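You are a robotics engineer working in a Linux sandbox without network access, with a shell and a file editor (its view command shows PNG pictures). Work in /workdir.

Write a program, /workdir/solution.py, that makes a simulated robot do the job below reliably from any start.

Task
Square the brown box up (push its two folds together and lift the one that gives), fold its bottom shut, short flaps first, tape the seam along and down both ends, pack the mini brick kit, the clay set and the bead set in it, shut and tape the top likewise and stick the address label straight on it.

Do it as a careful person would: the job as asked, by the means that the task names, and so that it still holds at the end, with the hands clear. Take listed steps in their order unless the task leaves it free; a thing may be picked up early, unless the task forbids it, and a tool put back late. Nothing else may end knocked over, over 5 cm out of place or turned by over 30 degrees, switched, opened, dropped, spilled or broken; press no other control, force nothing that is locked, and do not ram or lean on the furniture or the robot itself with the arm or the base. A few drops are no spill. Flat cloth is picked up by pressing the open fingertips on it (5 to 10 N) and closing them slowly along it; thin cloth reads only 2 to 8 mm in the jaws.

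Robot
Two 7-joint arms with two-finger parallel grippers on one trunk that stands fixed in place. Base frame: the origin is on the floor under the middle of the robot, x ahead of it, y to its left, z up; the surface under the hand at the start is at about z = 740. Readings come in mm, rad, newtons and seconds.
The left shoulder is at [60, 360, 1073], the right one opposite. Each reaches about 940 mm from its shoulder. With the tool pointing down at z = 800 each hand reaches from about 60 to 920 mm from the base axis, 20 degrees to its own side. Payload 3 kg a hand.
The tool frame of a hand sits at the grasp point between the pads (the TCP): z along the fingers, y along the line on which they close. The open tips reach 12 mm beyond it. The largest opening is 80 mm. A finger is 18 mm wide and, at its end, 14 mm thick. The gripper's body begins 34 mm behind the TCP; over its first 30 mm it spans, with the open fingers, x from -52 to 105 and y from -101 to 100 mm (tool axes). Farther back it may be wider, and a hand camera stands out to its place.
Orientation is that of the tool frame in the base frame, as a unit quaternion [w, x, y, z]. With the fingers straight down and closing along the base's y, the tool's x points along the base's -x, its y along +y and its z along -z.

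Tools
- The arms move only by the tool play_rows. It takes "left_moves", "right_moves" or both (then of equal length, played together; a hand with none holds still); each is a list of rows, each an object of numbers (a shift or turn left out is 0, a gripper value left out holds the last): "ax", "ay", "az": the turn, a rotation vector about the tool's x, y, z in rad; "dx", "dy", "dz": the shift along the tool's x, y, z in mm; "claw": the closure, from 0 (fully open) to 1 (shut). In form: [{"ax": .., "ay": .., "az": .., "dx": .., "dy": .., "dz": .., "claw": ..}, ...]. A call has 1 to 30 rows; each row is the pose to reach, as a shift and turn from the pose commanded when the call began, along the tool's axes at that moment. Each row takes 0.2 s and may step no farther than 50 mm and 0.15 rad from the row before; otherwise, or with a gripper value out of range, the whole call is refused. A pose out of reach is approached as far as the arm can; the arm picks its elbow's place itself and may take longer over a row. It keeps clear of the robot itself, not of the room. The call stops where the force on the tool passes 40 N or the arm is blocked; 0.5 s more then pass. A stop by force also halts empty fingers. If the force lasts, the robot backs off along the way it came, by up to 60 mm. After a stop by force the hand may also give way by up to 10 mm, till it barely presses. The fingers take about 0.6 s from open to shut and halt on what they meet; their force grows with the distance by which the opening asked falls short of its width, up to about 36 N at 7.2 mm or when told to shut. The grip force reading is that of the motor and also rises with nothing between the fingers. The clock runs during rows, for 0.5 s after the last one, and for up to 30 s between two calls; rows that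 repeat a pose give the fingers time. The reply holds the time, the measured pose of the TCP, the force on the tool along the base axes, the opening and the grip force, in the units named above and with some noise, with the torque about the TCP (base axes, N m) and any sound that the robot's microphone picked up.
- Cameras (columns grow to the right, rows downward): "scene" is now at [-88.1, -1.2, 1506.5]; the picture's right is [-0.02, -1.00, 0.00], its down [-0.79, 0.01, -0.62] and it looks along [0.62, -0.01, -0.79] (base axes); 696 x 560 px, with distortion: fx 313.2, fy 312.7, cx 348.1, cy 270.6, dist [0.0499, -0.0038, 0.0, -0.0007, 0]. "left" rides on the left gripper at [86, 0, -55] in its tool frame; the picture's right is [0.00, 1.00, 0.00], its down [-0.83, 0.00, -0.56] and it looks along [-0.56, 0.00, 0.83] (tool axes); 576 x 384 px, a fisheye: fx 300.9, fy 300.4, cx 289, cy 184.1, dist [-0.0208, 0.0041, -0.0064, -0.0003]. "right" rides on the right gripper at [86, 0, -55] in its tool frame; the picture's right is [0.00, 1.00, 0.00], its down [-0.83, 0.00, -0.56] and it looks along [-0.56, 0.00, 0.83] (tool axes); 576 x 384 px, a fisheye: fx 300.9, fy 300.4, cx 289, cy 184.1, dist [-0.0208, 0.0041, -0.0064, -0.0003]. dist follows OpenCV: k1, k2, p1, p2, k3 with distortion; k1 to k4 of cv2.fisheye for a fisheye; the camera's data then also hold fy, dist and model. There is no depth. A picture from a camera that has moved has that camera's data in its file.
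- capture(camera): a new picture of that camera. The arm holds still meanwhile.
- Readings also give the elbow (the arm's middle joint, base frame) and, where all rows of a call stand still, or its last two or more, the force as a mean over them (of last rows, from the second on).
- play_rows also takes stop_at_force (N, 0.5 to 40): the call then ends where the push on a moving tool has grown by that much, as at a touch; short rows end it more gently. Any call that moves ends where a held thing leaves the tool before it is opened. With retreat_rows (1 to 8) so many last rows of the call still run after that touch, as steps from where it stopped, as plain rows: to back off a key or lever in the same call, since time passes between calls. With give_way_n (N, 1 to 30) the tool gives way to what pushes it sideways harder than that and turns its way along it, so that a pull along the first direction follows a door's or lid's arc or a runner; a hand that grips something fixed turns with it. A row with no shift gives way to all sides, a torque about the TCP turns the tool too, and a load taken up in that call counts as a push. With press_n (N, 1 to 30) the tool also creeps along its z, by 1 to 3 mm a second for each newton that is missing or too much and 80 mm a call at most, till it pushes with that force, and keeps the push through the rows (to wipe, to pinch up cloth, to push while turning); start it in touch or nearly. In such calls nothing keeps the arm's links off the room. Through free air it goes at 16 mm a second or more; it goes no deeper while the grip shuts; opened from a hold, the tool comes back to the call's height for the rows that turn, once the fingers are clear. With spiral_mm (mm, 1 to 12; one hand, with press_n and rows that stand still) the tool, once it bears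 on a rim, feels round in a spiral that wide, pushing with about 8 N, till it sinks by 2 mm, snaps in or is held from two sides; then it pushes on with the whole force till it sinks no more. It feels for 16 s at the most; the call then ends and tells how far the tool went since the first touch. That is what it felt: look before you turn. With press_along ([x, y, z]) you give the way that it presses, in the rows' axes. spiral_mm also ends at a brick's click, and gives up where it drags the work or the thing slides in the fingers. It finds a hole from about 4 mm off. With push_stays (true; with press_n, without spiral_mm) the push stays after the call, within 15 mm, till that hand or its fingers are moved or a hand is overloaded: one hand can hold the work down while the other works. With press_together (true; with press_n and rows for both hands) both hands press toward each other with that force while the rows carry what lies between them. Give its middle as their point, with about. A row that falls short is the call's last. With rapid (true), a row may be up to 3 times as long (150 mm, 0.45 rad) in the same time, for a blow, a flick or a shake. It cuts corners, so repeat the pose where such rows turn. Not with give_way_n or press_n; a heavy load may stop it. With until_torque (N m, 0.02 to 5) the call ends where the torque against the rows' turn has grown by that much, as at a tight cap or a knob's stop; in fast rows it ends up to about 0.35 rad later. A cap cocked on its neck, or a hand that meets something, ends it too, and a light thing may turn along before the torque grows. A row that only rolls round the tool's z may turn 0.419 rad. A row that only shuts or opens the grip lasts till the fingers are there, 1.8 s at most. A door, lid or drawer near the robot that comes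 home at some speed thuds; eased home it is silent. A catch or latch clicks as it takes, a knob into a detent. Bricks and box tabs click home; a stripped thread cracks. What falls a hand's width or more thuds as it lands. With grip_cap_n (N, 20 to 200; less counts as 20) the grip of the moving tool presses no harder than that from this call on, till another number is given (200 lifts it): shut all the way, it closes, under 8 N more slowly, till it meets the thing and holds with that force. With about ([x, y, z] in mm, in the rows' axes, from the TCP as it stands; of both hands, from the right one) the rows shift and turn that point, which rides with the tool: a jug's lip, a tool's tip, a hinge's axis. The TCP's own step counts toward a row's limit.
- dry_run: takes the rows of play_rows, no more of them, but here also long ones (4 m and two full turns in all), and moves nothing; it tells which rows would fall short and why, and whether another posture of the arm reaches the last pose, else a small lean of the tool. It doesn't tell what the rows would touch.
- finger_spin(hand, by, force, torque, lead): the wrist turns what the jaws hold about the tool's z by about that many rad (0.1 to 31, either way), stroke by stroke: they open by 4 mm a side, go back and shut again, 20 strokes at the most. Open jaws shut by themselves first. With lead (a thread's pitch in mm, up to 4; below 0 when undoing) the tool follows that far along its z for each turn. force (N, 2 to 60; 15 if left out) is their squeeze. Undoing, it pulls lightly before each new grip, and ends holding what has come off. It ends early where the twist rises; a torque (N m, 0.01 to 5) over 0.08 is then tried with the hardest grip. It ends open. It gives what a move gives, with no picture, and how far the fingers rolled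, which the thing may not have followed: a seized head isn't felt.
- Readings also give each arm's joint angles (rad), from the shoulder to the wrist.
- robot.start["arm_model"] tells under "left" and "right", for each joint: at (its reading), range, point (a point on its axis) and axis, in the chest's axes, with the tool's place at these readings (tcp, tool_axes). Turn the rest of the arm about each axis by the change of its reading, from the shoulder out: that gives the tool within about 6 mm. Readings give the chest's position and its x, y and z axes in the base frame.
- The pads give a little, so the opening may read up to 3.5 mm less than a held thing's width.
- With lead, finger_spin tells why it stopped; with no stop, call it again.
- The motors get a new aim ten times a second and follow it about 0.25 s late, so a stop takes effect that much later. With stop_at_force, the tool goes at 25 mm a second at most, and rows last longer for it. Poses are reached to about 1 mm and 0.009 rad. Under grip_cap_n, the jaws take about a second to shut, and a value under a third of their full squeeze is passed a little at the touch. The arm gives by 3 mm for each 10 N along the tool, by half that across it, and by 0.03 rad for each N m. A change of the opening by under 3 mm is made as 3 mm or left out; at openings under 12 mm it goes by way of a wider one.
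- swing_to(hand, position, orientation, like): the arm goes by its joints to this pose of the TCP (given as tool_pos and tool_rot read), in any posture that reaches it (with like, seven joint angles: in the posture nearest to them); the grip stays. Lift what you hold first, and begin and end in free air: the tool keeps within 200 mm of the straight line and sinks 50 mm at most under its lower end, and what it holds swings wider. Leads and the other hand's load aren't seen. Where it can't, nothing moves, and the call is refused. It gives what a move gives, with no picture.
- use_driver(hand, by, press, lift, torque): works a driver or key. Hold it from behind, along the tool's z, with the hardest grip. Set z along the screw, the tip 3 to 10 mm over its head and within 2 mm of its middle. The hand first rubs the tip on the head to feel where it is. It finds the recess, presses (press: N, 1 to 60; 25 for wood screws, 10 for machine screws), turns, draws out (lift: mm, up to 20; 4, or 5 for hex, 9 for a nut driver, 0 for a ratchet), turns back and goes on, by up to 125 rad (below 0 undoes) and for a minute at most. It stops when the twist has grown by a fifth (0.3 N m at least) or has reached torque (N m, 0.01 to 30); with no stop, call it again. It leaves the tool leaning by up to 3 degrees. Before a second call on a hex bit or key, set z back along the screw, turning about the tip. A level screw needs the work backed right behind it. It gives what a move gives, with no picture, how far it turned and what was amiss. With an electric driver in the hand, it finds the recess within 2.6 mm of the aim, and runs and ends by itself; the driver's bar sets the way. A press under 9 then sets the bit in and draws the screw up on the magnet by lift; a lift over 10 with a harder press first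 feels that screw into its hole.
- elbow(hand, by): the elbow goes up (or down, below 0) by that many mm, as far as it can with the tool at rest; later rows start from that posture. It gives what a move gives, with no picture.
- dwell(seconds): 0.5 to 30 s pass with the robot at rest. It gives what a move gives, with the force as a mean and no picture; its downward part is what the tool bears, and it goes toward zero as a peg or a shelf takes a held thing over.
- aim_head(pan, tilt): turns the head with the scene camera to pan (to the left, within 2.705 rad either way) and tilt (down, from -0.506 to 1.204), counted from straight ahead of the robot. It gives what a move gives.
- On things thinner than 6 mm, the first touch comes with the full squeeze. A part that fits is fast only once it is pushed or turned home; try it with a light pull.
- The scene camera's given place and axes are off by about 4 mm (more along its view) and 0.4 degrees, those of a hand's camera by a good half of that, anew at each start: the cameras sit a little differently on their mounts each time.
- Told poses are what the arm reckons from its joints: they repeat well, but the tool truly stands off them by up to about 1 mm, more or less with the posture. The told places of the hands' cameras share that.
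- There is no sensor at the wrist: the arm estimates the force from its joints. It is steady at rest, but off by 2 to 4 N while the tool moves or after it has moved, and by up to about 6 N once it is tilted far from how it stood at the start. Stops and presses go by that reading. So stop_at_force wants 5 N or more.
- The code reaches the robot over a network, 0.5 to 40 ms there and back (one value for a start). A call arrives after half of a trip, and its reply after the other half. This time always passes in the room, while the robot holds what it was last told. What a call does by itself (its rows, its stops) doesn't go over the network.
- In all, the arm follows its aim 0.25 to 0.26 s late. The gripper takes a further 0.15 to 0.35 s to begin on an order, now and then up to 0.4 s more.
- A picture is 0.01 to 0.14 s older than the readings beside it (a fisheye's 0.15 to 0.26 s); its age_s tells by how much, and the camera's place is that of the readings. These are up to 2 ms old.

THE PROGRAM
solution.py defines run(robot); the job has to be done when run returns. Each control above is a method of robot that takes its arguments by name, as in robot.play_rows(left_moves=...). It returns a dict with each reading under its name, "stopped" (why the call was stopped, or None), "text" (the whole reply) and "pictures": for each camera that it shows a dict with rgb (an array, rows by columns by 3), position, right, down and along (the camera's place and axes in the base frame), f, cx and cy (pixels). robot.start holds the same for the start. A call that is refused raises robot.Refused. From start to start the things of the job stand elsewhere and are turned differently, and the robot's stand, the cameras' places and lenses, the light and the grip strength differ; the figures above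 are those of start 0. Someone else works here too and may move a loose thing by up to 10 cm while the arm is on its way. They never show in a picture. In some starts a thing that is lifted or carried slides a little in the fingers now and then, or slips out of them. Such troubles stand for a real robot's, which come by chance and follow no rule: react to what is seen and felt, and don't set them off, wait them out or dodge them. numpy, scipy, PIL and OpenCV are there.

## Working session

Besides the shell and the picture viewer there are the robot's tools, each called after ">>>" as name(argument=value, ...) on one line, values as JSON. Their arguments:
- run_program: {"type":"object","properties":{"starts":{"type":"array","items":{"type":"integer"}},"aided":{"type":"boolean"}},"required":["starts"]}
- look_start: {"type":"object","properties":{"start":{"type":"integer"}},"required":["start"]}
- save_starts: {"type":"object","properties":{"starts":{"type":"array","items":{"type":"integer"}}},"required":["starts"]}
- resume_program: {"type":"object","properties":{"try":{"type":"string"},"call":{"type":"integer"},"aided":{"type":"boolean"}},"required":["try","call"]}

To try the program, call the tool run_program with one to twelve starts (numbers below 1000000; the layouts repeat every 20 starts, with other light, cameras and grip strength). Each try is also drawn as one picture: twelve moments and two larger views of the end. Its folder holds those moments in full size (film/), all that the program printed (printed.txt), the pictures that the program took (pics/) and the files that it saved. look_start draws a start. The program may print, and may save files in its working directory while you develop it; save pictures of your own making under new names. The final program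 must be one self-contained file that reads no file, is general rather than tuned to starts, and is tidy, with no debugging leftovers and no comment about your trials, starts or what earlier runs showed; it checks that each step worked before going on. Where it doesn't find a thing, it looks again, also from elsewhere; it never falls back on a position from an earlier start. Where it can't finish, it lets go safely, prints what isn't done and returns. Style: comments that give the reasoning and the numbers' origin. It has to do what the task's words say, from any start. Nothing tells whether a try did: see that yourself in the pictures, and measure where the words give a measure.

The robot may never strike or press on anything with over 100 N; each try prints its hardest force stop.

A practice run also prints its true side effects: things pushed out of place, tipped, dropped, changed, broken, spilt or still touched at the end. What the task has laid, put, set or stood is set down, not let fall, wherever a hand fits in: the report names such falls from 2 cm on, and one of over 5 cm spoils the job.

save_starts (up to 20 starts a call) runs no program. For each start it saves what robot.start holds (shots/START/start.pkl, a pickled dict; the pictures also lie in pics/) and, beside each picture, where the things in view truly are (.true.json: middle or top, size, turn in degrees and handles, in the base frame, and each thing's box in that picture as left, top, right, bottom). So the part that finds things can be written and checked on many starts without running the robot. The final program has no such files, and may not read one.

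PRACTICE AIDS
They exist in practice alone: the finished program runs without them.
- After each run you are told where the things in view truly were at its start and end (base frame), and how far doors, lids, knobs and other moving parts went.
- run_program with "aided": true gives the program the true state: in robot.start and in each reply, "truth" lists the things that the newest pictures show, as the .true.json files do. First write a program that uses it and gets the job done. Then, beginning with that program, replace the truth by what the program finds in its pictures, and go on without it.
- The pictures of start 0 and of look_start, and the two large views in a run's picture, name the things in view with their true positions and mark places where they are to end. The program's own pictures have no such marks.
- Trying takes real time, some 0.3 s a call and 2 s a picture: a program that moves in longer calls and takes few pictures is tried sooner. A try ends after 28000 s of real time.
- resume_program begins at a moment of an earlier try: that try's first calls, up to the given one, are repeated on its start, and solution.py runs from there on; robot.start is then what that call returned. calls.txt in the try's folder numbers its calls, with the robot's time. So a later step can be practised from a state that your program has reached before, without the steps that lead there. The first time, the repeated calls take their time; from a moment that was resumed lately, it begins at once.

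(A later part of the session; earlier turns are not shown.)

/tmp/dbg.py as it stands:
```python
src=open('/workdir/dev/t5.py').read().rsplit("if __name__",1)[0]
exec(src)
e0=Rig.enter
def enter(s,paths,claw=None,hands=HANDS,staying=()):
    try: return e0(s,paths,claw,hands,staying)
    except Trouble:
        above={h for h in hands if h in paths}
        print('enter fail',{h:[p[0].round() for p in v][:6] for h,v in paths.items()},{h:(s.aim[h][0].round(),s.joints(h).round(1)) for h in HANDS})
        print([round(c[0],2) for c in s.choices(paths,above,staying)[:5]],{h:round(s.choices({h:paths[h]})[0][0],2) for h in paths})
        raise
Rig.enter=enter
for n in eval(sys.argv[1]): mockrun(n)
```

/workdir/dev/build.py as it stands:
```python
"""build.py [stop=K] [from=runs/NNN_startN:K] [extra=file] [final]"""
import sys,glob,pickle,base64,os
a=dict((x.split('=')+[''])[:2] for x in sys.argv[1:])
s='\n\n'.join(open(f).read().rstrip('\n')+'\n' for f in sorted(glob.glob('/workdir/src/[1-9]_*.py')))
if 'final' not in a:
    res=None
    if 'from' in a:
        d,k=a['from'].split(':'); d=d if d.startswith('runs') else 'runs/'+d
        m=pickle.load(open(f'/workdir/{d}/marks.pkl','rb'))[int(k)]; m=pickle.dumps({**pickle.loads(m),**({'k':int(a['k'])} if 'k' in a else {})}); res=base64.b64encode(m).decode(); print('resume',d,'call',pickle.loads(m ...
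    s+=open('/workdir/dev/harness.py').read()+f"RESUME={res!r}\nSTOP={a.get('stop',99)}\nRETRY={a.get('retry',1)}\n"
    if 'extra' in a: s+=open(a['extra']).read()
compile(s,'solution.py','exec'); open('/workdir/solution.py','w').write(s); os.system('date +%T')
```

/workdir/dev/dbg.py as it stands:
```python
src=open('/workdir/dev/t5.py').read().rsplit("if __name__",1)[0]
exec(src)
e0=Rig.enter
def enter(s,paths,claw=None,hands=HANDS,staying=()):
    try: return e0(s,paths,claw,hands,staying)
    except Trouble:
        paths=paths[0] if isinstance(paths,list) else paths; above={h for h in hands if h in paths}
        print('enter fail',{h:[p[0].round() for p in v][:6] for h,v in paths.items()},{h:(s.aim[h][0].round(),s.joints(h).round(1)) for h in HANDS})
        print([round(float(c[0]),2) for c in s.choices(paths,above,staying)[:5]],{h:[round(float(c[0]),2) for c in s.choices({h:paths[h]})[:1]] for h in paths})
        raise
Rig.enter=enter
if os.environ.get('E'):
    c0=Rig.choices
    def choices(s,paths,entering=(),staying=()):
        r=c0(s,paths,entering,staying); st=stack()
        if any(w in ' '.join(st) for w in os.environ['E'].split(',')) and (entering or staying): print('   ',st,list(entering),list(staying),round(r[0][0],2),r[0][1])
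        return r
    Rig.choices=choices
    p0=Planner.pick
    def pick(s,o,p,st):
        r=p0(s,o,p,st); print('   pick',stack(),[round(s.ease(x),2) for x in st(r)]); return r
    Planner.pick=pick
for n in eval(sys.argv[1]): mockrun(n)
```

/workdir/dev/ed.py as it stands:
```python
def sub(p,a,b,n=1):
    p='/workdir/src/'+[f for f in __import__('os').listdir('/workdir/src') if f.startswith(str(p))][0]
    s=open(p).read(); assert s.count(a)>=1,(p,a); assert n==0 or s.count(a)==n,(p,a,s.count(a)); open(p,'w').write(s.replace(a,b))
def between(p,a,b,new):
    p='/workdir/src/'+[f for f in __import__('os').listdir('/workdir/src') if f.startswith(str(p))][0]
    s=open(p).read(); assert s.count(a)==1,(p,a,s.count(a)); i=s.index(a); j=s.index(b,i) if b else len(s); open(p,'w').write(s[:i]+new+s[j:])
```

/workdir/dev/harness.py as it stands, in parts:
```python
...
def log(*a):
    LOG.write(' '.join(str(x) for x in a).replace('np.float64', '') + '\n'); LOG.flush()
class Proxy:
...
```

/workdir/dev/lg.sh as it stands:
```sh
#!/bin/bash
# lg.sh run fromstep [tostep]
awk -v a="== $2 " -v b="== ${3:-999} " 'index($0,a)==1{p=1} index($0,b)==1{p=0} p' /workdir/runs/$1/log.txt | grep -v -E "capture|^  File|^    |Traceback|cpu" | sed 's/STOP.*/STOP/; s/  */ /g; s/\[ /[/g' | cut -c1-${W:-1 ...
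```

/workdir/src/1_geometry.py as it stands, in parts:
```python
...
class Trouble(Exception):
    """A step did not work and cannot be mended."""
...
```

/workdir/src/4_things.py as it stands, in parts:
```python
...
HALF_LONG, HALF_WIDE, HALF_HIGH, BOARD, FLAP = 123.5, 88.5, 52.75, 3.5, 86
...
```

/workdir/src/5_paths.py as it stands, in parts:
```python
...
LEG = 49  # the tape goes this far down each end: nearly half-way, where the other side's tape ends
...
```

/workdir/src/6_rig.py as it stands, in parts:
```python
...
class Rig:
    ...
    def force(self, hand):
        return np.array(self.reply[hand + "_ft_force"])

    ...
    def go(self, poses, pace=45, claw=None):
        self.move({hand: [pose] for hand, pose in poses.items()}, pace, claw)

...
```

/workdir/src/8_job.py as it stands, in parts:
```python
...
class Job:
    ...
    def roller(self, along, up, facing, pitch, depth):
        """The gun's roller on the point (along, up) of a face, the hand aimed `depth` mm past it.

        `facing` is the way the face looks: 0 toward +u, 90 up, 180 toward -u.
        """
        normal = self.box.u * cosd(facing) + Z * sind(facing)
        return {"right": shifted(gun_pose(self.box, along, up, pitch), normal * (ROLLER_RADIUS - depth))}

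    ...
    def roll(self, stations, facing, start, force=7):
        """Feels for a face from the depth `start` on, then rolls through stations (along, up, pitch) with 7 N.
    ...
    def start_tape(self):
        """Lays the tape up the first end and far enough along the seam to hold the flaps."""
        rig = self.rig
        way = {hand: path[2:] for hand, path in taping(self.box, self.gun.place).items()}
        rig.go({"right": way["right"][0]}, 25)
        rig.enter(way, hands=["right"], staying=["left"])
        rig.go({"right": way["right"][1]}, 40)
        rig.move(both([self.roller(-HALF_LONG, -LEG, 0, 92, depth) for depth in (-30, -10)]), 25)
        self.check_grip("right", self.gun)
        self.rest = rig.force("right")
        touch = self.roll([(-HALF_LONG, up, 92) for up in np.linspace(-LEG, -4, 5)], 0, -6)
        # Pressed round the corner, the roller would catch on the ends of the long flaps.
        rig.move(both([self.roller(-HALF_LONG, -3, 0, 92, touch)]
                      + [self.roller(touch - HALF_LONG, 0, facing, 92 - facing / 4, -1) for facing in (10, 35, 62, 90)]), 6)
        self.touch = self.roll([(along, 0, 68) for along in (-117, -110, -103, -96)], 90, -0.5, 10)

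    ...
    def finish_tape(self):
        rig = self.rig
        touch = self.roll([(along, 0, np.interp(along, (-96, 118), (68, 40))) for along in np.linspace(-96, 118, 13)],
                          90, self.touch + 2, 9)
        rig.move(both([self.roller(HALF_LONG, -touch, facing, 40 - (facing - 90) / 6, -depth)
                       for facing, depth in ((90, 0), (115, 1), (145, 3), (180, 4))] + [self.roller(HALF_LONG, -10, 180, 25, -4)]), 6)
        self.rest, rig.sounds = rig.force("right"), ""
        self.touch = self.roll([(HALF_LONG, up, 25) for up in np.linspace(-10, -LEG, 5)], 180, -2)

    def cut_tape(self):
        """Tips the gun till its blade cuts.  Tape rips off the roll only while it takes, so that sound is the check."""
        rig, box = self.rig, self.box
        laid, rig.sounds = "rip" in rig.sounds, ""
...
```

```bash
cd /workdir; W=150 dev/lg.sh 044_start24 7 13 | sed 's/box\[.*//' | awk 'NR%1==0' | cut -c1-130 | head -90; cd dev;  E=stand_up V=1 OMP_NUM_THREADS=1 python dbg.py "[7]" | sed 's/  */ /g; s/\[ /[/g; s/np.float64//g' | cut -c1-350
```

```text
== 7 fetch_gun (call 121, 159s)
 #122 161s swing swing_to L[440 -231 943] F[2 -2 18] w80 R[643 -580 1131] F[0 2 0] w64 qr[-0.8 0.2 0.5 1.7 -0.1 1.3 -0.5] 
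 #123 162s enter L[440 -231 943] F[1 -2 18] w80 R[643 -580 1131] F[0 2 -1] w64 
 #124 163s fetch_gun L[440 -231 943] F[2 -2 17] w80 R[643 -579 879] F[0 0 0] w64 
 find tape gun: [683.2 -550.4 14.1] (0.0s) err [4.2 0.6 0.1]
 #126 165s fetch_gun L[440 -231 943] F[0 -2 17] w80 R[644 -578 809] F[-1 1 -1] w64 
 #127 166s fetch_gun L[440 -231 943] F[0 -1 18] w80 R[643 -578 770] F[0 1 1] w64 
 #128 168s grip L[440 -231 943] F[0 -1 17] w80 R[644 -578 769] F[-2 1 1] w22 T[0.2 -0.3 0.3] 
== 8 start_tape (call 128, 168s)
 #129 174s start_tape L[440 -231 943] F[0 -2 17] w80 R[534 19 1226] F[-3 -1 -3] w22 T[0.1 -0.5 -0.3] 
 #130 176s start_tape L[440 -232 943] F[1 -2 18] w80 R[524 -13 1064] F[-1 1 -3] w22 
 #131 177s roll L[440 -231 943] F[0 -2 18] w80 R[522 -17 1065] F[-1 1 -3] w22 
 #132 178s roll L[440 -231 943] F[1 -2 18] w80 R[521 -19 1065] F[-2 1 -3] w22 
 #133 178s roll L[440 -231 943] F[1 -3 18] w80 R[520 -20 1065] F[-2 3 -4] w22 T[0.4 -0.3 -0.1] 
 #134 179s roll L[440 -231 943] F[1 -3 18] w80 R[520 -22 1064] F[0 4 -3] w22 T[0.6 -0.5 -0.1] 
 #135 180s roll L[440 -231 943] F[1 -3 18] w80 R[519 -25 1065] F[1 5 -3] w22 T[1. -0.6 -0.1] | heard: rip 
 #136 181s roll L[439 -232 943] F[0 -2 19] w80 R[519 -27 1066] F[2 7 -3] w22 T[1.1 -0.7 -0.1] 
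 #137 181s roll L[440 -232 943] F[0 -3 18] w80 R[518 -27 1066] F[2 7 -2] w22 T[1.1 -0.8 -0.1] 
 #138 182s roll L[439 -232 943] F[0 -4 18] w80 R[518 -27 1077] F[1 6 -4] w22 T[1.1 -0.7 -0.4] | heard: rip 
 #139 183s roll L[439 -232 943] F[-1 -4 18] w80 R[519 -28 1087] F[0 5 -5] w22 T[1.1 -0.7 -0.4] 
 #140 184s roll L[439 -232 943] F[-1 -4 18] w80 R[518 -29 1099] F[1 4 -4] w22 T[1.3 -0.6 -0.4] | heard: rip 
 #141 185s roll L[439 -232 943] F[0 -4 18] w80 R[518 -30 1110] F[0 6 -3] w22 T[1.2 -0.7 -0.2] 
 #142 189s start_tape L[440 -231 943] F[0 -2 18] w80 R[492 -106 1128] F[-2 0 -3] w22 gap39(8, 16) 
 #143 190s roll L[440 -231 943] F[0 -2 18] w80 R[488 -114 1126] F[-2 1 -2] w22 gap39(8, 16) 
 #144 191s roll L[440 -231 943] F[0 -3 18] w80 R[489 -114 1126] F[-3 1 -3] w22 gap39(8, 16) 
 #145 191s roll L[440 -231 943] F[0 -2 18] w80 R[488 -114 1124] F[-2 0 -2] w22 gap39(8, 16) 
 #146 192s roll L[440 -231 943] F[0 -2 18] w80 R[489 -114 1123] F[-2 0 -2] w22 gap39(8, 16) 
 #147 193s roll L[440 -231 943] F[0 -2 18] w80 R[489 -113 1122] F[-3 0 -1] w22 gap39(8, 16) | heard: rip 
 #148 194s roll L[440 -231 943] F[0 -2 18] w80 R[488 -114 1122] F[-2 0 3] w22 T[0.4 -0.4 -0.1] gap39(8, 16) 
 #149 194s roll L[440 -231 943] F[1 -3 17] w80 R[488 -114 1122] F[-3 -1 7] w22 T[0.4 -0.3 -0.1] gap39(8, 16) 
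 #150 195s roll L[440 -231 943] F[0 -2 18] w80 R[486 -120 1121] F[-2 1 3] w22 T[0.5 -0.3 -0.1] gap38(8, 16) 
 #151 196s roll L[440 -231 943] F[0 -2 18] w80 R[484 -126 1121] F[-2 1 6] w22 T[0.7 -0.4 -0.2] gap39(8, 16) 
 #152 196s roll L[440 -231 943] F[0 -2 18] w80 R[482 -132 1121] F[-2 2 6] w22 T[0.6 -0.4 -0.2] gap39(8, 16) | heard: rip 
== 9 make_way (call 152, 196s)
 #153 199s make_way L[410 -158 952] F[2 -2 -2] w80 
 #154 200s hold_down L[410 -159 946] F[2 -3 -1] w80 
 #155 200s hold_down L[409 -159 944] F[2 -1 -2] w80 
 #156 201s hold_down L[410 -159 944] F[2 0 4] w80 
 #157 202s hold_down L[410 -159 944] F[2 2 9] w80 
 #158 202s hold_down L[410 -159 943] F[2 3 14] w80 
== 10 finish_tape (call 158, 202s)
 #159 203s roll L[410 -159 943] F[2 3 14] w80 R[482 -133 1121] F[-1 1 5] w22 T[0.5 -0.6 -0.2] 
 #160 204s roll L[410 -159 943] F[2 3 14] w80 R[482 -133 1121] F[-1 1 5] w22 T[0.5 -0.6 -0.2] 
 #161 205s roll L[410 -159 943] F[2 3 14] w80 R[474 -158 1119] F[-1 2 4] w22 T[0.5 -0.5 0.1] | heard: rip 
 #162 206s roll L[410 -159 943] F[3 3 14] w80 R[465 -182 1117] F[-2 1 5] w22 T[0.5 -0.4 0.1] 
 #163 207s roll L[410 -159 943] F[2 3 14] w80 R[458 -205 1114] F[-2 2 6] w22 T[0.8 -0.5 -0.1] | heard: rip 
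 #164 208s roll L[410 -159 943] F[2 2 14] w80 R[449 -229 1111] F[-2 0 6] w22 T[0.8 -0.4 -0.1] | heard: rip 
 #165 210s roll L[410 -159 943] F[2 3 14] w80 R[441 -253 1108] F[-1 2 4] w22 T[0.9 -0.4 0. ] | heard: rip 
 #166 211s roll L[410 -159 943] F[2 3 14] w80 R[433 -276 1104] F[-1 0 7] w22 T[0.7 -0.7 -0.1] | heard: rip 
 #167 212s roll L[410 -159 943] F[2 3 15] w80 R[425 -299 1101] F[-2 2 6] w22 T[0.8 -0.5 -0.1] | heard: rip 
 #168 213s roll L[410 -159 943] F[2 3 15] w80 R[417 -323 1096] F[-1 2 5] w22 T[0.8 -0.6 0.1] | heard: rip 
 #169 214s roll L[410 -159 943] F[2 3 15] w80 R[409 -345 1092] F[-2 0 6] w22 T[1. -0.5 -0.1] | heard: rip 
 #170 215s roll L[410 -159 943] F[2 3 14] w80 R[401 -369 1087] F[-2 1 6] w22 T[0.9 -0.7 -0.2] | heard: rip 
 #171 216s roll L[410 -159 943] F[2 3 15] w80 R[394 -391 1082] F[-1 2 6] w22 T[1. -0.7 -0.1] 
 #172 217s roll L[410 -159 943] F[2 2 14] w80 R[386 -414 1078] F[-1 2 5] w22 T[1.1 -0.7 -0.1] | heard: rip 
 #173 221s finish_tape L[410 -159 943] F[2 3 15] w80 R[368 -466 1029] F[-2 0 -1] w22 T[-0.1 -0.6 -0.2] 
 #174 222s roll L[410 -159 943] F[2 3 15] w80 R[368 -464 1028] F[-2 -1 -1] w22 T[-0.1 -0.6 -0.3] 
 #175 223s roll L[410 -159 943] F[2 3 15] w80 R[369 -463 1028] F[-2 -2 -2] w22 T[-0.1 -0.5 -0.4] 
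 #176 223s roll L[410 -159 943] F[2 2 15] w80 R[370 -462 1028] F[-2 -2 -2] w22 T[-0.2 -0.5 -0.4] 
 #177 224s roll L[410 -159 943] F[2 2 15] w80 R[370 -461 1028] F[-2 -2 -2] w22 T[-0.1 -0.4 -0.4] 
 #178 225s roll L[410 -159 943] F[2 2 15] w80 R[370 -460 1028] F[-2 -1 -3] w22 T[-0.1 -0.4 -0.3] 
 #179 226s roll L[410 -159 943] F[2 2 14] w80 R[371 -459 1028] F[-2 -1 -3] w22 T[-0.2 -0.4 -0.4] 
 #180 226s roll L[410 -159 943] F[2 2 15] w80 R[371 -458 1028] F[-3 -1 -3] w22 T[-0.1 -0.4 -0.3] 
 #181 227s roll L[410 -159 943] F[2 3 15] w80 R[371 -457 1028] F[-2 -2 -3] w22 T[-0.1 -0.3 -0.3] 
 #182 228s roll L[410 -159 943] F[2 3 15] w80 R[371 -456 1028] F[-4 -4 -3] w22 T[-0.4 -0.2 -0.3] | heard: rip 
 #183 228s roll L[410 -159 943] F[2 3 15] w80 R[372 -456 1028] F[-4 -5 -3] w22 T[-0.5 -0.2 -0.3] 
 #184 229s roll L[410 -159 943] F[2 2 15] w80 R[372 -455 1028] F[-4 -6 -2] w22 T[-0.7 -0.3 -0.3] 
 #185 230s roll L[410 -159 943] F[2 1 15] w80 R[372 -454 1028] F[-4 -6 -3] w22 T[-0.8 -0.2 -0.4] 
 #186 231s roll L[410 -159 943] F[2 2 14] w80 R[372 -454 1018] F[-4 -6 -2] w22 T[-0.7 -0.2 -0.4] | heard: rip 
 #187 232s roll L[410 -159 943] F[2 4 15] w80 R[372 -454 1008] F[-5 -6 -2] w22 T[-0.6 -0.1 -0.2] 
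 #188 233s roll L[410 -159 943] F[2 4 15] w80 R[372 -454 999] F[-5 -5 -1] w22 T[-0.6 -0.3 -0.1] | heard: rip 
 #189 234s roll L[410 -159 943] F[2 4 16] w80 R[372 -453 989] F[-6 -6 -1] w22 T[-0.8 -0.3 -0. ] 
== 11 cut_tape (call 189, 234s)
 #190 234s cut_tape L[410 -159 943] F[2 3 15] w80 R[376 -443 1002] F[-4 -6 -3] w22 T[-0.5 0. -0.1] 
 #191 235s cut_tape L[410 -159 943] F[2 2 15] w80 R[380 -433 1014] F[-4 -5 -3] w22 T[-0.6 -0.1 -0.2] 
 #192 236s cut_tape L[410 -159 943] F[2 3 15] w80 R[383 -421 1025] F[-4 -5 -1] w22 T[-0.7 -0.4 -0.3] 
 #193 237s cut_tape L[410 -159 943] F[2 2 15] w80 R[388 -408 1035] F[-4 -5 -2] w22 T[-0.9 -0.3 -0.4] 
 #194 237s cut_tape L[410 -159 943] F[2 2 14] w80 R[392 -396 1044] F[-4 -6 -2] w22 T[-0.8 -0.1 -0.3] | heard: snap 
 #195 239s cut_tape L[410 -159 943] F[1 3 15] w80 R[376 -443 1044] F[-1 0 -2] w22 
 #196 240s cut_tape L[410 -159 943] F[0 2 16] w80 R[379 -434 1181] F[-2 1 -3] w22 
== 12 return_gun (call 196, 240s)
 #197 242s return_gun L[410 -158 1004] F[3 -2 -4] w80 
 #198 248s set_down R[644 -579 784] F[0 0 -5] w22 
 #199 248s feel R[644 -579 775] F[1 0 -3] w22 
 #200 249s feel R[643 -579 773] F[1 0 -4] w22 
 #201 250s feel R[643 -579 771] F[1 1 -4] w22 
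 #202 250s feel R[644 -579 769] F[2 0 -2] w22 
 #203 251s feel R[644 -579 769] F[0 0 -1] w22 
 #204 252s feel R[644 -579 769] F[3 0 3] w22 
 #205 254s grip R[644 -579 769] F[1 0 0] w64 
 pick ['reach_folds:202'] [(0.47)]
 pick ['turn_bottom_up:302'] [0.5, (0.39), (0.14), (0.24)]
 pick ['lay_down:305'] [(0.32), (0.23)]
 pick ['stand_up:308'] [(0.23)]
 ['enter:162', 'approach:271', 'carry:285', 'stand_up:308'] ['left', 'right'] [] 0.1 {'left': array([1.2, 0.6, -1.1, 1.7, 1.4, 2.1, -1. ]), 'right': array([0.6, 0.8, -1.3, 1.6, 0.9, 2.7, -1.8])}
 ['rise:192', 'enter:154', 'see_box:61', 'carry:299', 'stand_up:308'] [] ['left', 'right'] 0.0 {'left': None, 'right': None}
 ['enter:162', 'see_box:61', 'carry:299', 'stand_up:308'] ['left', 'right'] [] 0.19 {'left': array([1.5, 1. , -1.7, 1.5, 1. , 2.1, -0. ]), 'right': None}
 pick ['bring_near:312'] [(0.16), (0.15), (0.49)]
 7 [440 -180 68] [480 -200 90] lim14=0.00 ['rise:195', 'enter:154', 'see_box:61', 'carry:299', 'stand_up:308'] left row 4 [434. -17. 1130.] [2.9 0.6 -2.2 2.5 1.5 0.7 -2. ]
 [430 -150 68] brR clL beL gap28=16 ['see_box:61', 'peel_label:520', 'stick_label:539'] row 3 balls [20, 7] L[378. -118. 1000.] [-0.6 -1.2 1.7 2.3 1.4 0.5 -0.2] R[439. -614. 1000.] [-2. -0.9 1.2 2.5 1.3 1.2 -1.7]
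 | sim 597s swings 30 cpu 12
```

```bash
cd /workdir; PYTHONPATH=dev python - <<'E'
from ed import *
sub(8,'''        self.rest = rig.force("right")
        touch = self.roll([(-HALF_LONG, up, 92) for up in np.linspace(-LEG, -4, 5)], 0, -6)
''','''        self.rest, rig.sounds = rig.force("right"), ""
        touch = self.roll([(-HALF_LONG, up, 92) for up in np.linspace(-LEG, -4, 5)], 0, -6)
        if "rip" not in rig.sounds:  # tape rips off the roll only where it takes
            rig.go(self.roller(-HALF_LONG, -4, 0, 92, -30), 15)
            raise Trouble("the tape did not take on the box's end")
''')
E
python dev/build.py retry=1
```

```text
00:49:51
```

>>> run_program(starts=[22,24,27,38], aided=true)

```text
start 22: the program ran to its end; ended at 988 s after 800 calls; force stops 2, the hardest at 40 N; side effects: none; picture: runs/046_start22/film.png
truly, at the start (base frame, mm): brown box middle [465.0, -77.0, 742.0], turned -67.0 degrees; mini brick kit middle [387.0, 266.0, 760.0], turned -78.0 degrees; brown box inside top [424.0, -94.0, 828.0], turned -67.0 degrees; clay set middle [476.0, 159.0, 760.0], turned 91.0 degrees; bead set middle [718.0, -201.0, 757.0], turned 91.0 degrees; address label middle [573.0, 281.0, 815.0], turned -93.0 degrees; brown box back top flap middle [617.0, -198.0, 752.0], turned to 0.0 degrees (shut 90.0, open 0.0); brown box back wall middle [531.0, -234.0, 752.0], turned to 178.0 degrees (shut 90.0, open 0.0); brown box back bottom flap middle [444.0, -270.0, 752.0], turned to 0.0 degrees (shut 90.0, open 0.0); label feeder middle [598.0, 280.0, 777.0], turned -93.0 degrees; red tape gun middle [535.0, -435.0, 769.0], turned 13.0 degrees; brown box front top flap middle [552.0, -41.0, 742.0], turned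 to 0.0 degrees (shut 90.0, open 0.0); brown box left top flap middle [534.0, -10.0, 749.0], turned to 0.0 degrees (shut 90.0, open 0.0); brown box left wall middle [451.0, -45.0, 749.0], turned to 2.0 degrees (shut 90.0, open 0.0); brown box front bottom flap middle [379.0, -113.0, 742.0], turned to 0.0 degrees (shut 90.0, open 0.0); brown box left bottom flap middle [369.0, -80.0, 749.0], turned to 0.0 degrees (shut 90.0, open 0.0)
truly, at the end (base frame, mm): brown box middle [511.0, -181.0, 792.0], turned -111.0 degrees; address label middle [393.0, -141.0, 845.0], turned 159.0 degrees; brown box left top flap middle [459.0, -78.0, 839.0], turned to 89.9 degrees (shut 90.0, open 0.0); brown box right top flap middle [400.0, -224.0, 839.0], turned to 89.9 degrees (shut 90.0, open 0.0); brown box left wall middle [473.0, -38.0, 792.0], turned to 88.6 degrees (shut 90.0, open 0.0); brown box front top flap middle [470.0, -165.0, 843.0], turned to 90.1 degrees (shut 90.0, open 0.0); red tape gun middle [537.0, -437.0, 769.0], turned 14.0 degrees; brown box right wall middle [385.0, -265.0, 792.0], turned to 88.6 degrees (shut 90.0, open 0.0); brown box back top flap middle [388.0, -137.0, 843.0], turned to 90.2 degrees (shut 90.0, open 0.0); label feeder middle [598.0, 280.0, 777.0], turned -93.0 degrees; brown box back wall middle [347.0, -122.0, 792.0], turned to 91.4 degrees (shut 90.0, open 0.0)
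truly, parts that move: brown box back top flap turns from 90 (shut) to 0 (open) degrees: 0 at the start, -82.8 to 90.3 on the way, 90.2 at the end; brown box back wall turns from 90 (shut) to 0 (open) degrees: 178 at the start, 45.1 to 178 on the way, 91.4 at the end; brown box back bottom flap turns from 90 (shut) to 0 (open) degrees: 0 at the start, 0 to 90.5 on the way, 90 at the end; brown box front top flap turns from 90 (shut) to 0 (open) degrees: 0 at the start, -81.6 to 90.5 on the way, 90.1 at the end; brown box left top flap turns from 90 (shut) to 0 (open) degrees: 0 at the start, 0 to 121.5 on the way, 89.9 at the end; brown box left wall turns from 90 (shut) to 0 (open) degrees: 2 at the start, 2 to 134.9 on the way, 88.6 at the end; brown box front bottom flap turns from 90 (shut) to 0 (open) degrees: 0 at the start, 0 to 90.4 on the way, 90 at the end; brown box left bottom flap turns from 90 (shut) to 0 (open) degrees: 0 at the start, 0 to 163.6 on the way, 89.8 at the end
[22 fetch_gun call 528] Could not shut and tape the top: the arms find no posture for the next step.
[29 press_label call 720] Could not press the label on: stopped in row 5 (left hand): the force on the tool passed its limit at 40 N (the readings are from after the stop); the commanded pose is now the measured one.
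[29 press_label call 751] Could not press the label on: stopped in row 5 (left hand): the force on the tool passed its limit at 40 N (the readings are from after the stop); the commanded pose is now the measured one.
The box is packed, taped and labelled.

start 24: the program ran to its end; ended at 877 s after 722 calls; force stops 1, the hardest at 40 N; side effects: none; picture: runs/046_start24/film.png
truly, at the start (base frame, mm): brown box middle [492.0, -159.0, 742.0], turned -87.0 degrees; mini brick kit middle [485.0, 158.0, 760.0], turned -93.0 degrees; brown box inside top [448.0, -161.0, 828.0], turned -87.0 degrees; clay set middle [589.0, 257.0, 760.0], turned 79.0 degrees; bead set middle [775.0, -167.0, 757.0], turned -148.0 degrees; address label middle [647.0, 70.0, 815.0], turned -76.0 degrees; brown box back top flap middle [594.0, -324.0, 752.0], turned to 0.0 degrees (shut 90.0, open 0.0); label feeder middle [672.0, 76.0, 777.0], turned -76.0 degrees; brown box back wall middle [500.0, -329.0, 752.0], turned to 178.0 degrees (shut 90.0, open 0.0); brown box front top flap middle [586.0, -155.0, 742.0], turned to 0.0 degrees (shut 90.0, open 0.0); brown box left top flap middle [580.0, -120.0, 749.0], turned to 0.0 degrees (shut 90.0, open 0.0); brown box left wall middle [490.0, -124.0, 749.0], turned to 2.0 degrees (shut 90.0, open 0.0); brown box back bottom flap middle [407.0, -334.0, 752.0], turned to 0.0 degrees (shut 90.0, open 0.0); brown box front bottom flap middle [398.0, -164.0, 742.0], turned to 0.0 degrees (shut 90.0, open 0.0); brown box left bottom flap middle [401.0, -129.0, 749.0], turned to 0.0 degrees (shut 90.0, open 0.0); red tape gun middle [679.0, -551.0, 769.0], turned 14.0 degrees
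truly, at the end (base frame, mm): brown box middle [544.0, -177.0, 792.0], turned -111.0 degrees; address label middle [420.0, -134.0, 845.0], turned 159.0 degrees; brown box left top flap middle [491.0, -74.0, 839.0], turned to 89.9 degrees (shut 90.0, open 0.0); brown box right top flap middle [433.0, -220.0, 839.0], turned to 89.9 degrees (shut 90.0, open 0.0); brown box left wall middle [506.0, -34.0, 792.0], turned to 88.9 degrees (shut 90.0, open 0.0); brown box front top flap middle [503.0, -162.0, 843.0], turned to 90.2 degrees (shut 90.0, open 0.0); brown box right wall middle [418.0, -261.0, 792.0], turned to 88.9 degrees (shut 90.0, open 0.0); brown box back top flap middle [421.0, -133.0, 843.0], turned to 90.2 degrees (shut 90.0, open 0.0); label feeder middle [672.0, 76.0, 777.0], turned -76.0 degrees; brown box back wall middle [381.0, -117.0, 792.0], turned to 91.1 degrees (shut 90.0, open 0.0); red tape gun middle [683.0, -552.0, 769.0], turned 15.0 degrees
truly, parts that move: brown box back top flap turns from 90 (shut) to 0 (open) degrees: 0 at the start, -82.8 to 90.3 on the way, 90.2 at the end; brown box back wall turns from 90 (shut) to 0 (open) degrees: 178 at the start, 45.3 to 178 on the way, 91.1 at the end; brown box front top flap turns from 90 (shut) to 0 (open) degrees: 0 at the start, -81 to 90.5 on the way, 90.2 at the end; brown box left top flap turns from 90 (shut) to 0 (open) degrees: 0 at the start, 0 to 119.1 on the way, 89.9 at the end; brown box left wall turns from 90 (shut) to 0 (open) degrees: 2 at the start, 2 to 134.7 on the way, 88.9 at the end; brown box back bottom flap turns from 90 (shut) to 0 (open) degrees: 0 at the start, 0 to 90.5 on the way, 90 at the end; brown box front bottom flap turns from 90 (shut) to 0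 (open) degrees: 0 at the start, 0 to 90.4 on the way, 90 at the end; brown box left bottom flap turns from 90 (shut) to 0 (open) degrees: 0 at the start, 0 to 163.2 on the way, 89.8 at the end
[19 pack_set call 383] Could not pack the bead set: stopped in row 5 (right hand): the held thing left the tool; the commanded pose is now the measured one.
[22 fetch_gun call 486] Could not shut and tape the top: the arms find no posture for the next step.
[29 press_label call 680] Could not press the label on: stopped in row 5 (left hand): the force on the tool passed its limit at 40 N (the readings are from after the stop); the commanded pose is now the measured one.
The box is packed, taped and labelled.

start 27: the program ran to its end; ended at 315 s after 274 calls; force stops 0; side effects: none; picture: runs/046_start27/film.png
truly, at the start (base frame, mm): brown box middle [470.0, -155.0, 742.0], turned -90.0 degrees; mini brick kit middle [314.0, 197.0, 760.0], turned 87.0 degrees; brown box inside top [425.0, -155.0, 828.0], turned -90.0 degrees; clay set middle [426.0, 196.0, 760.0], turned -67.0 degrees; bead set middle [692.0, -53.0, 757.0], turned 8.0 degrees; address label middle [570.0, 120.0, 815.0], turned -90.0 degrees; label feeder middle [596.0, 120.0, 777.0], turned -90.0 degrees; brown box back top flap middle [564.0, -325.0, 752.0], turned to 0.0 degrees (shut 90.0, open 0.0); brown box front top flap middle [564.0, -155.0, 742.0], turned to 0.0 degrees (shut 90.0, open 0.0); brown box left top flap middle [560.0, -120.0, 749.0], turned to 0.0 degrees (shut 90.0, open 0.0); brown box back wall middle [470.0, -325.0, 752.0], turned to 178.0 degrees (shut 90.0, open 0.0); brown box left wall middle [470.0, -120.0, 749.0], turned to 2.0 degrees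 (shut 90.0, open 0.0); brown box back bottom flap middle [376.0, -325.0, 752.0], turned to 0.0 degrees (shut 90.0, open 0.0); brown box left bottom flap middle [380.0, -120.0, 749.0], turned to 0.0 degrees (shut 90.0, open 0.0); box leaflet middle [869.0, -260.0, 873.0], turned -90.0 degrees; brown box front bottom flap middle [376.0, -155.0, 742.0], turned to 0.0 degrees (shut 90.0, open 0.0)
truly, at the end (base frame, mm): brown box middle [358.0, -149.0, 876.0], turned -109.0 degrees; mini brick kit middle [314.0, 197.0, 760.0], turned 87.0 degrees; brown box inside top [440.0, -178.0, 921.0], turned -109.0 degrees; clay set middle [426.0, 196.0, 760.0], turned -67.0 degrees; bead set middle [692.0, -53.0, 757.0], turned 8.0 degrees; address label middle [570.0, 120.0, 815.0], turned -90.0 degrees; brown box front bottom flap middle [399.0, -163.0, 927.0], turned to 90.4 degrees (shut 90.0, open 0.0); brown box back bottom flap middle [480.0, -196.0, 927.0], turned to 90.3 degrees (shut 90.0, open 0.0); brown box right bottom flap middle [414.0, -255.0, 920.0], turned to 94.2 degrees (shut 90.0, open 0.0); brown box back wall middle [520.0, -210.0, 876.0], turned to 91.6 degrees (shut 90.0, open 0.0); brown box left bottom flap middle [464.0, -105.0, 921.0], turned to 93.1 degrees (shut 90.0, open 0.0); brown box right wall middle [399.0, -295.0, 876.0], turned to 88.4 degrees (shut 90.0, open 0.0); brown box left wall middle [479.0, -65.0, 876.0], turned to 88.4 degrees (shut 90.0, open 0.0); brown box front top flap middle [358.0, -149.0, 783.0], turned to 0.2 degrees (shut 90.0, open 0.0); brown box back top flap middle [519.0, -210.0, 783.0], turned to 2.0 degrees (shut 90.0, open 0.0); brown box right top flap middle [399.0, -295.0, 787.0], turned to -0.0 degrees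 (shut 90.0, open 0.0)
truly, parts that move: brown box back top flap turns from 90 (shut) to 0 (open) degrees: 0 at the start, 0 to 6.5 on the way, 2 at the end; brown box front top flap turns from 90 (shut) to 0 (open) degrees: 0 at the start, -1 to 0.7 on the way, 0.2 at the end; brown box left top flap turns from 90 (shut) to 0 (open) degrees: 0 at the start, 0 to 0 on the way, -0 at the end; brown box back wall turns from 90 (shut) to 0 (open) degrees: 178 at the start, 45.5 to 178 on the way, 91.6 at the end; brown box left wall turns from 90 (shut) to 0 (open) degrees: 2 at the start, 2 to 134.5 on the way, 88.4 at the end; brown box back bottom flap turns from 90 (shut) to 0 (open) degrees: 0 at the start, 0 to 90.4 on the way, 90.3 at the end; brown box left bottom flap turns from 90 (shut) to 0 (open) degrees: 0 at the start, 0 to 163.6 on the way, 93.1 at the end; brown box front bottom flap turns from 90 (shut) to 0 (open) degrees: 0 at the start, 0 to 90.4 on the way, 90.4 at the end
[12 return_gun call 214] Could not shut and tape the bottom: stopped in row 9 (right hand): the held thing left the tool; the commanded pose is now the measured one.
[6 fold_long_flaps call 240] Could not shut and tape the bottom: a pose was out of reach.
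[6 fold_long_flaps call 268] Could not shut and tape the bottom: a pose was out of reach.
Not done: shut and tape the bottom; lay the box down; stand it up; draw it near; open its top wide; pack the brick kit; pack the clay set; pack the bead set; fold the top's short flaps; shut and tape the top; stick the label on; press the label on.

start 38: the program ran to its end; ended at 420 s after 362 calls; force stops 0; side effects: none; picture: runs/046_start38/film.png
truly, at the start (base frame, mm): brown box middle [394.0, -231.0, 742.0], turned -86.0 degrees; mini brick kit middle [315.0, 156.0, 760.0], turned -86.0 degrees; brown box inside top [349.0, -234.0, 828.0], turned -86.0 degrees; clay set middle [414.0, 227.0, 760.0], turned 109.0 degrees; bead set middle [642.0, -90.0, 757.0], turned 178.0 degrees; address label middle [437.0, 12.0, 815.0], turned -104.0 degrees; label feeder middle [463.0, 6.0, 777.0], turned -104.0 degrees; brown box back top flap middle [499.0, -394.0, 752.0], turned to 0.0 degrees (shut 90.0, open 0.0); brown box back wall middle [405.0, -400.0, 752.0], turned to 178.0 degrees (shut 90.0, open 0.0); brown box front top flap middle [487.0, -224.0, 742.0], turned to 0.0 degrees (shut 90.0, open 0.0); red tape gun middle [463.0, -612.0, 769.0], turned 25.0 degrees; brown box left top flap middle [481.0, -190.0, 749.0], turned to 0.0 degrees (shut 90.0, open 0.0); brown box back bottom flap middle [312.0, -406.0, 752.0], turned to 0.0 degrees (shut 90.0, open 0.0); brown box left wall middle [391.0, -196.0, 749.0], turned to 2.0 degrees (shut 90.0, open 0.0); box leaflet middle [841.0, -155.0, 873.0], turned -95.0 degrees; brown box front bottom flap middle [300.0, -237.0, 742.0], turned to 0.0 degrees (shut 90.0, open 0.0)
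truly, at the end (base frame, mm): brown box middle [339.0, -253.0, 876.0], turned -105.0 degrees; mini brick kit middle [315.0, 156.0, 760.0], turned -86.0 degrees; brown box inside top [423.0, -275.0, 921.0], turned -105.0 degrees; clay set middle [414.0, 227.0, 760.0], turned 109.0 degrees; bead set middle [642.0, -90.0, 757.0], turned 178.0 degrees; address label middle [437.0, 12.0, 815.0], turned -104.0 degrees; brown box right bottom flap middle [404.0, -354.0, 920.0], turned to 94.7 degrees (shut 90.0, open 0.0); brown box back bottom flap middle [464.0, -291.0, 927.0], turned to 90.4 degrees (shut 90.0, open 0.0); brown box right wall middle [391.0, -395.0, 876.0], turned to 88.1 degrees (shut 90.0, open 0.0); brown box front bottom flap middle [381.0, -264.0, 927.0], turned to 90.4 degrees (shut 90.0, open 0.0); brown box back wall middle [506.0, -302.0, 876.0], turned to 91.9 degrees (shut 90.0, open 0.0); brown box left bottom flap middle [442.0, -201.0, 921.0], turned to 92.8 degrees (shut 90.0, open 0.0); brown box right top flap middle [391.0, -395.0, 787.0], turned to -0.0 degrees (shut 90.0, open 0.0); brown box left wall middle [454.0, -160.0, 876.0], turned to 88.1 degrees (shut 90.0, open 0.0); red tape gun middle [473.0, -606.0, 769.0], turned 26.0 degrees; brown box front top flap middle [340.0, -253.0, 783.0], turned to 0.9 degrees (shut 90.0, open 0.0)
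truly, parts that move: brown box back top flap turns from 90 (shut) to 0 (open) degrees: 0 at the start, 0 to 5.4 on the way, 1.2 at the end; brown box back wall turns from 90 (shut) to 0 (open) degrees: 178 at the start, 45.3 to 178 on the way, 91.9 at the end; brown box front top flap turns from 90 (shut) to 0 (open) degrees: 0 at the start, -0.6 to 1 on the way, 0.9 at the end; brown box left top flap turns from 90 (shut) to 0 (open) degrees: 0 at the start, 0 to 0 on the way, 0 at the end; brown box back bottom flap turns from 90 (shut) to 0 (open) degrees: 0 at the start, 0 to 90.4 on the way, 90.4 at the end; brown box left wall turns from 90 (shut) to 0 (open) degrees: 2 at the start, 2 to 134.7 on the way, 88.1 at the end; brown box front bottom flap turns from 90 (shut) to 0 (open) degrees: 0 at the start, 0 to 90.4 on the way, 90.4 at the end; brown box left bottom flap turns from 90 (shut) to 0 (open) degrees: 0 at the start, 0 to 163.5 on the way, 92.8 at the end
[10 finish_tape call 245] Could not shut and tape the bottom: the tape gun did not meet the box.
[8 start_tape call 328] Could not shut and tape the bottom: the tape gun did not meet the box.
[6 fold_long_flaps call 357] Could not shut and tape the bottom: the arms find no posture for the next step.
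Not done: shut and tape the bottom; lay the box down; stand it up; draw it near; open its top wide; pack the brick kit; pack the clay set; pack the bead set; fold the top's short flaps; shut and tape the top; stick the label on; press the label on.
```

View /workdir/runs/046_start22/film.png

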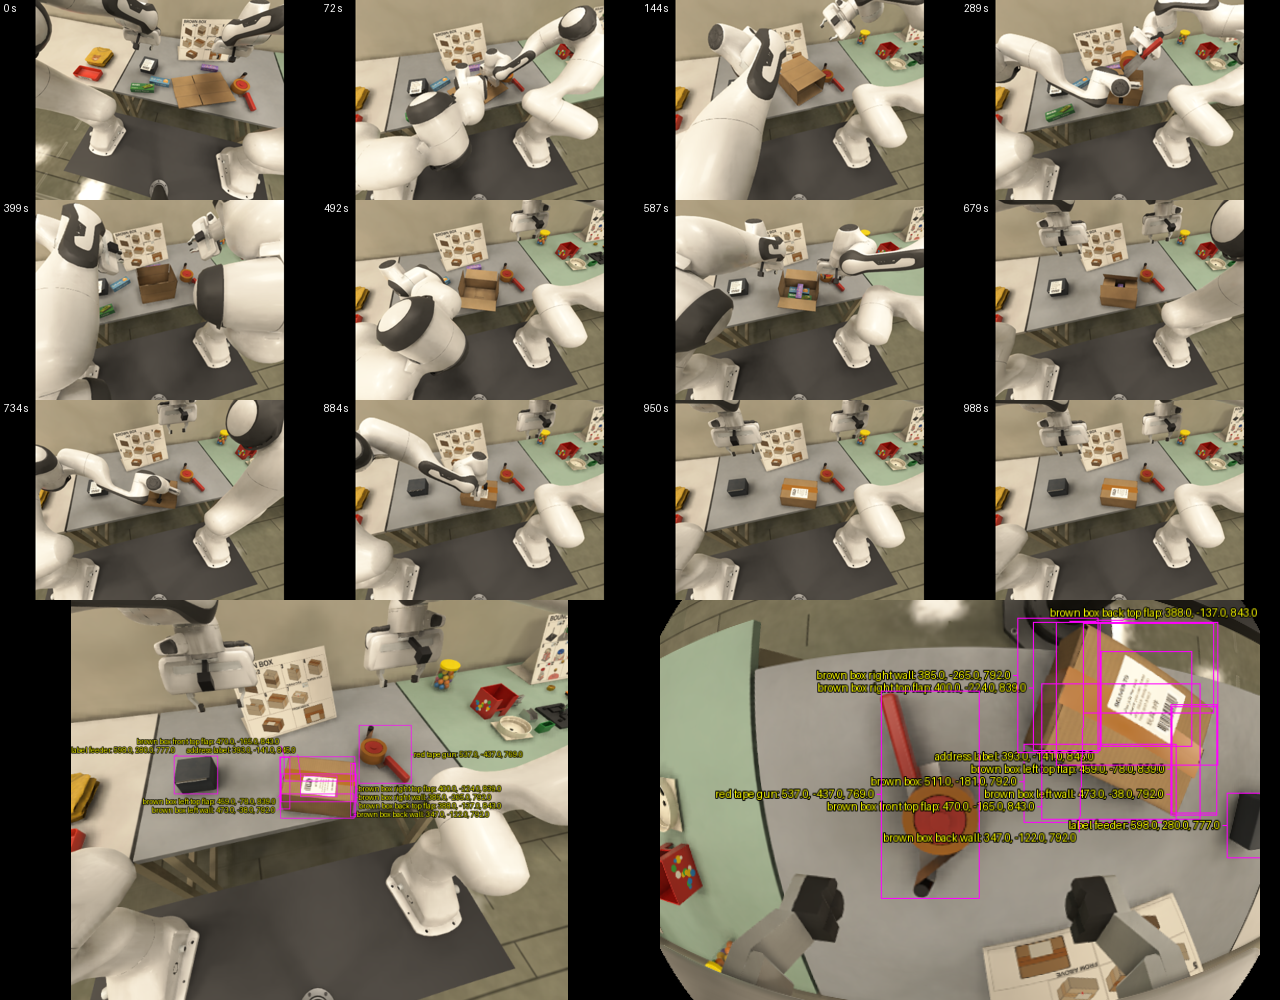

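```bash
cd /workdir; W=210 dev/lg.sh 046_start27 7 9 | sed 's/box\[.*//; s/L\[[^]]*\] F\[[^]]*\] w80//' | head -30;  W=260 dev/lg.sh 046_start27 11 | sed 's/box\[.*//; s/L\[[^]]*\] F\[[^]]*\] w80//' | head -48
```

```text
== 7 fetch_gun (call 135, 162s)
 #136 165s enter  R[443 -615 1130] F[-1 -1 0] w64 
 #137 dry right_moves ok
 #138 168s fetch_gun  R[441 -616 879] F[0 1 0] w64 
 find tape gun: [480.6 -592.7 10.4] (0.0s) err [1.6 3.3 0.4]
 #140 169s fetch_gun  R[440 -618 809] F[-1 -1 2] w64 
 #141 170s fetch_gun  R[440 -618 770] F[-1 -2 0] w64 
 #142 172s grip  R[439 -618 770] F[-2 -2 1] w22 gun@[-41 17 14] y10 t0 g22 
== 8 start_tape (call 142, 172s)
 #143 176s start_tape  R[440 -617 1225] F[-1 -2 -3] w22 gun@[-41 18 15] y11 t2 g22 
 #144 177s enter  R[439 -618 1226] F[-1 -1 -4] w22 gun@[-41 18 15] y11 t1 g22 
 #145 dry right_moves ok
 #146 181s start_tape  R[512 28 1225] F[1 2 -4] w22 T[-0.6 -0.1 0.5] gun@[-41 17 15] y151 t91 g22 
 #147 183s start_tape  R[501 -3 1065] F[1 2 -2] w22 T[-0.7 -0. 0.3] gun@[-41 17 15] y-136 t91 g22 
 #148 184s roll  R[499 -6 1066] F[1 2 -4] w22 T[-0.6 0.1 0.3] gun@[-40 17 15] y-136 t91 g22 
 #149 185s roll  R[498 -8 1066] F[0 2 -3] w22 T[-0.6 -0. 0.2] gun@[-41 17 14] y-135 t91 g22 
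 #150 186s roll  R[498 -11 1065] F[1 2 -2] w22 T[-0.7 -0.1 0.3] gun@[-40 17 15] y-135 t91 g22 
 #151 186s roll  R[497 -14 1065] F[1 2 -2] w22 T[-0.7 -0.1 0.4] gun@[-41 17 15] y-137 t91 g22 
 #152 187s roll  R[496 -16 1066] F[1 4 -3] w22 gun@[-41 17 15] y-142 t91 g22 
 #153 188s roll  R[496 -18 1065] F[3 6 -3] w22 T[-0. -0.1 0.4] gun@[-40 18 15] y-156 t91 g21 
 #154 188s roll  R[495 -20 1066] F[2 5 -1] w22 gun@[-40 18 15] y167 t91 g22 
 #155 189s roll  R[494 -22 1066] F[3 6 -2] w22 T[0.1 -0.3 0.4] gun@[-40 18 14] y120 t91 g22 | heard: rip 
 #156 190s roll  R[493 -25 1066] F[2 6 -2] w23 gun@[-40 19 15] y97 t91 g22 
 #157 190s roll  R[492 -27 1066] F[3 7 -2] w23 T[0.2 -0.2 0.4] gun@[-40 20 14] y86 t91 g22 
 #158 191s roll  R[491 -29 1066] F[2 6 -3] w23 T[0.2 -0.2 0.3] gun@[-40 20 14] y83 t91 g22 
 #159 192s roll  R[492 -30 1076] F[2 5 -2] w23 gun@[-40 20 14] y77 t90 g22 | heard: rip 
 #160 193s roll  R[491 -31 1088] F[3 6 -4] w23 gun@[-41 21 14] y74 t90 g22 
 #161 194s roll  R[491 -32 1100] F[3 5 -4] w23 gun@[-40 21 15] y72 t90 g22 | heard: rip 
 #162 195s roll  R[490 -34 1111] F[2 5 -3] w24 gun@[-40 21 14] y69 t90 g22 
 #163 199s start_tape  R[465 -109 1128] F[1 1 -3] w22 T[-0.7 -0. 0.3] gun@[-43 18 15] y73 t91 g22 | heard: rip 
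== 11 cut_tape (call 204, 239s)
 #205 240s cut_tape  R[354 -436 1001] F[1 -3 -3] w24 T[-1.4 0. 0.2] gun@[-45 14 14] y69 t90 g22 
 #206 240s cut_tape  R[357 -425 1014] F[1 0 -2] w24 T[-1.1 0. 0.3] gun@[-46 14 14] y69 t90 g22 
 #207 241s cut_tape  R[361 -413 1025] F[1 0 -4] w24 T[-0.8 0. 0.2] gun@[-45 13 13] y70 t90 g22 
 #208 242s cut_tape  R[366 -401 1036] F[0 0 -3] w24 T[-1. 0.1 0.1] gun@[-45 13 13] y69 t90 g23 | heard: snap 
 #209 243s cut_tape  R[350 -446 1035] F[2 1 -2] w24 T[-0.9 0. 0.4] gun@[-45 13 14] y69 t90 g22 
 #210 245s cut_tape  R[358 -424 1180] F[1 0 -3] w23 T[-0.8 -0.2 0.2] gun@[-46 14 14] y69 t89 g22 
== 12 return_gun (call 210, 245s)
 #211 246s return_gun  gun@[-46 14 14] y69 t89 g22 
 #212 251s swing swing_to R[440 -618 1130] F[-1 -1 -3] w22 gun@[-44 18 16] y10 t1 g22 qr[0.7 -1. -1.1 2.4 -0.8 1.2 -0.2] 
 #213 dry right_moves ok
 #214 253s set_down R[440 -618 847] F[-2 -1 0] w0 gap185(15, 10) ql[-0.3 1.1 1.6 2.2 -1.9 1.4 1.8] qr[1. -1. -1.8 2.5 -1.4 0.6 0. ] STOP
<run_path>.Stopped: stopped in row 9 (right hand): the held thing left the tool; the commanded pose is now the measured one

 #215 254s clear_hands  
 #216 256s rise  
 #217 257s grip  
 #218 258s clear_hands R[439 -618 877] F[-1 -1 0] w0 
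 #219 260s rise R[439 -618 1130] F[-2 -3 -1] w0 
 #220 261s grip R[439 -618 1130] F[-2 -3 0] w80 
 #221 264s enter  R[498 -441 1130] F[0 2 0] w80 T[-0.4 0.2 0.2] 
 find brick kit: [309.8 195. 86.4] (0.0s) err [-4.2 -2. -0.6]
 find clay set: [425. 193.5 113.4] (0.0s) err [-1. -2.5 0.4]
 find bead set: [692.7 -50. 6.8] (0.0s) err [0.7 3. -1.2]
 find tape gun: [504.7 -668.3 49.6] (0.1s) err [1.7 6.7 0.6]
 #225 266s enter  R[495 -418 1130] F[-1 1 1] w80 
 refit [440.4 -177.7 71.2] -> [439.3 -179.6 70.6] skew 2.4 flaps [90. 90. 89. 84. 3. 4. 7. 7.] match 0.82 true [439. -179.5 876. -109. 90. ]
== 6 fold_long_flaps (call 228, 266s)
 #229 268s enter  R[494 -419 1130] F[0 2 2] w80 T[-0.4 0.1 0.2] 
 refit [439.3 -179.6 70.6] -> [439.6 -180. 70.6] skew 2.3 flaps [90. 90. 89. 84. 2. 3. 7. 7.] match 0.82 true [439. -179.5 876. -109. 90. ]
 #233 271s swing swing_to R[470 -430 1130] F[-1 1 0] w80 qr[-0. -0.4 -0.1 2.4 -0.1 1.2 -0.1] 
 #234 273s swing swing_to  T[-0. 0.5 0.1] ql[0.1 0.8 1.7 1.9 -1.5 1.8 1.5] 
 #235 274s enter  
 #236 dry left_moves ok
 #237 278s swing swing_to R[558 -280 1130] F[1 1 0] w80 T[-0.4 0.2 0.1] qr[-0.7 0.2 0.8 1.7 0.1 1.8 -2.6] 
 #238 279s enter R[559 -280 1130] F[1 1 0] w24 
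 #239 dry right_moves ok
 #240 280s approach  T[0.1 0.4 0.1] R[559 -280 1048] F[0 3 2] w24 T[-0.5 0.1 0.3] gap40(15, 6) ql[0.1 0.9 1.6 2. -1.6 1.8 1.6] qr[-0.6 0.3 0.8 1.8 0.1 1.6 -2.6] | left hand out of reach, approached as far as the arm can: row 2 (ro
<run_path>.Stopped: a pose was out of reach

 #241 281s clear_hands  
 #242 282s rise  
 #243 283s grip  
 #244 285s clear_hands R[559 -280 1078] F[0 2 0] w24 T[-0.5 0.1 0.2] 
 #245 286s rise R[559 -280 1130] F[1 2 0] w24 T[-0.5 0.2 0.2] 
 #246 287s grip R[559 -280 1129] F[1 1 0] w80 T[-0.4 0.1 0.2] 
 #247 290s enter  
 #248 294s swing swing_to R[500 -440 1130] F[0 2 0] w80 qr[-1. -0.2 0.8 2. 0. 1.6 -0.2] 
```

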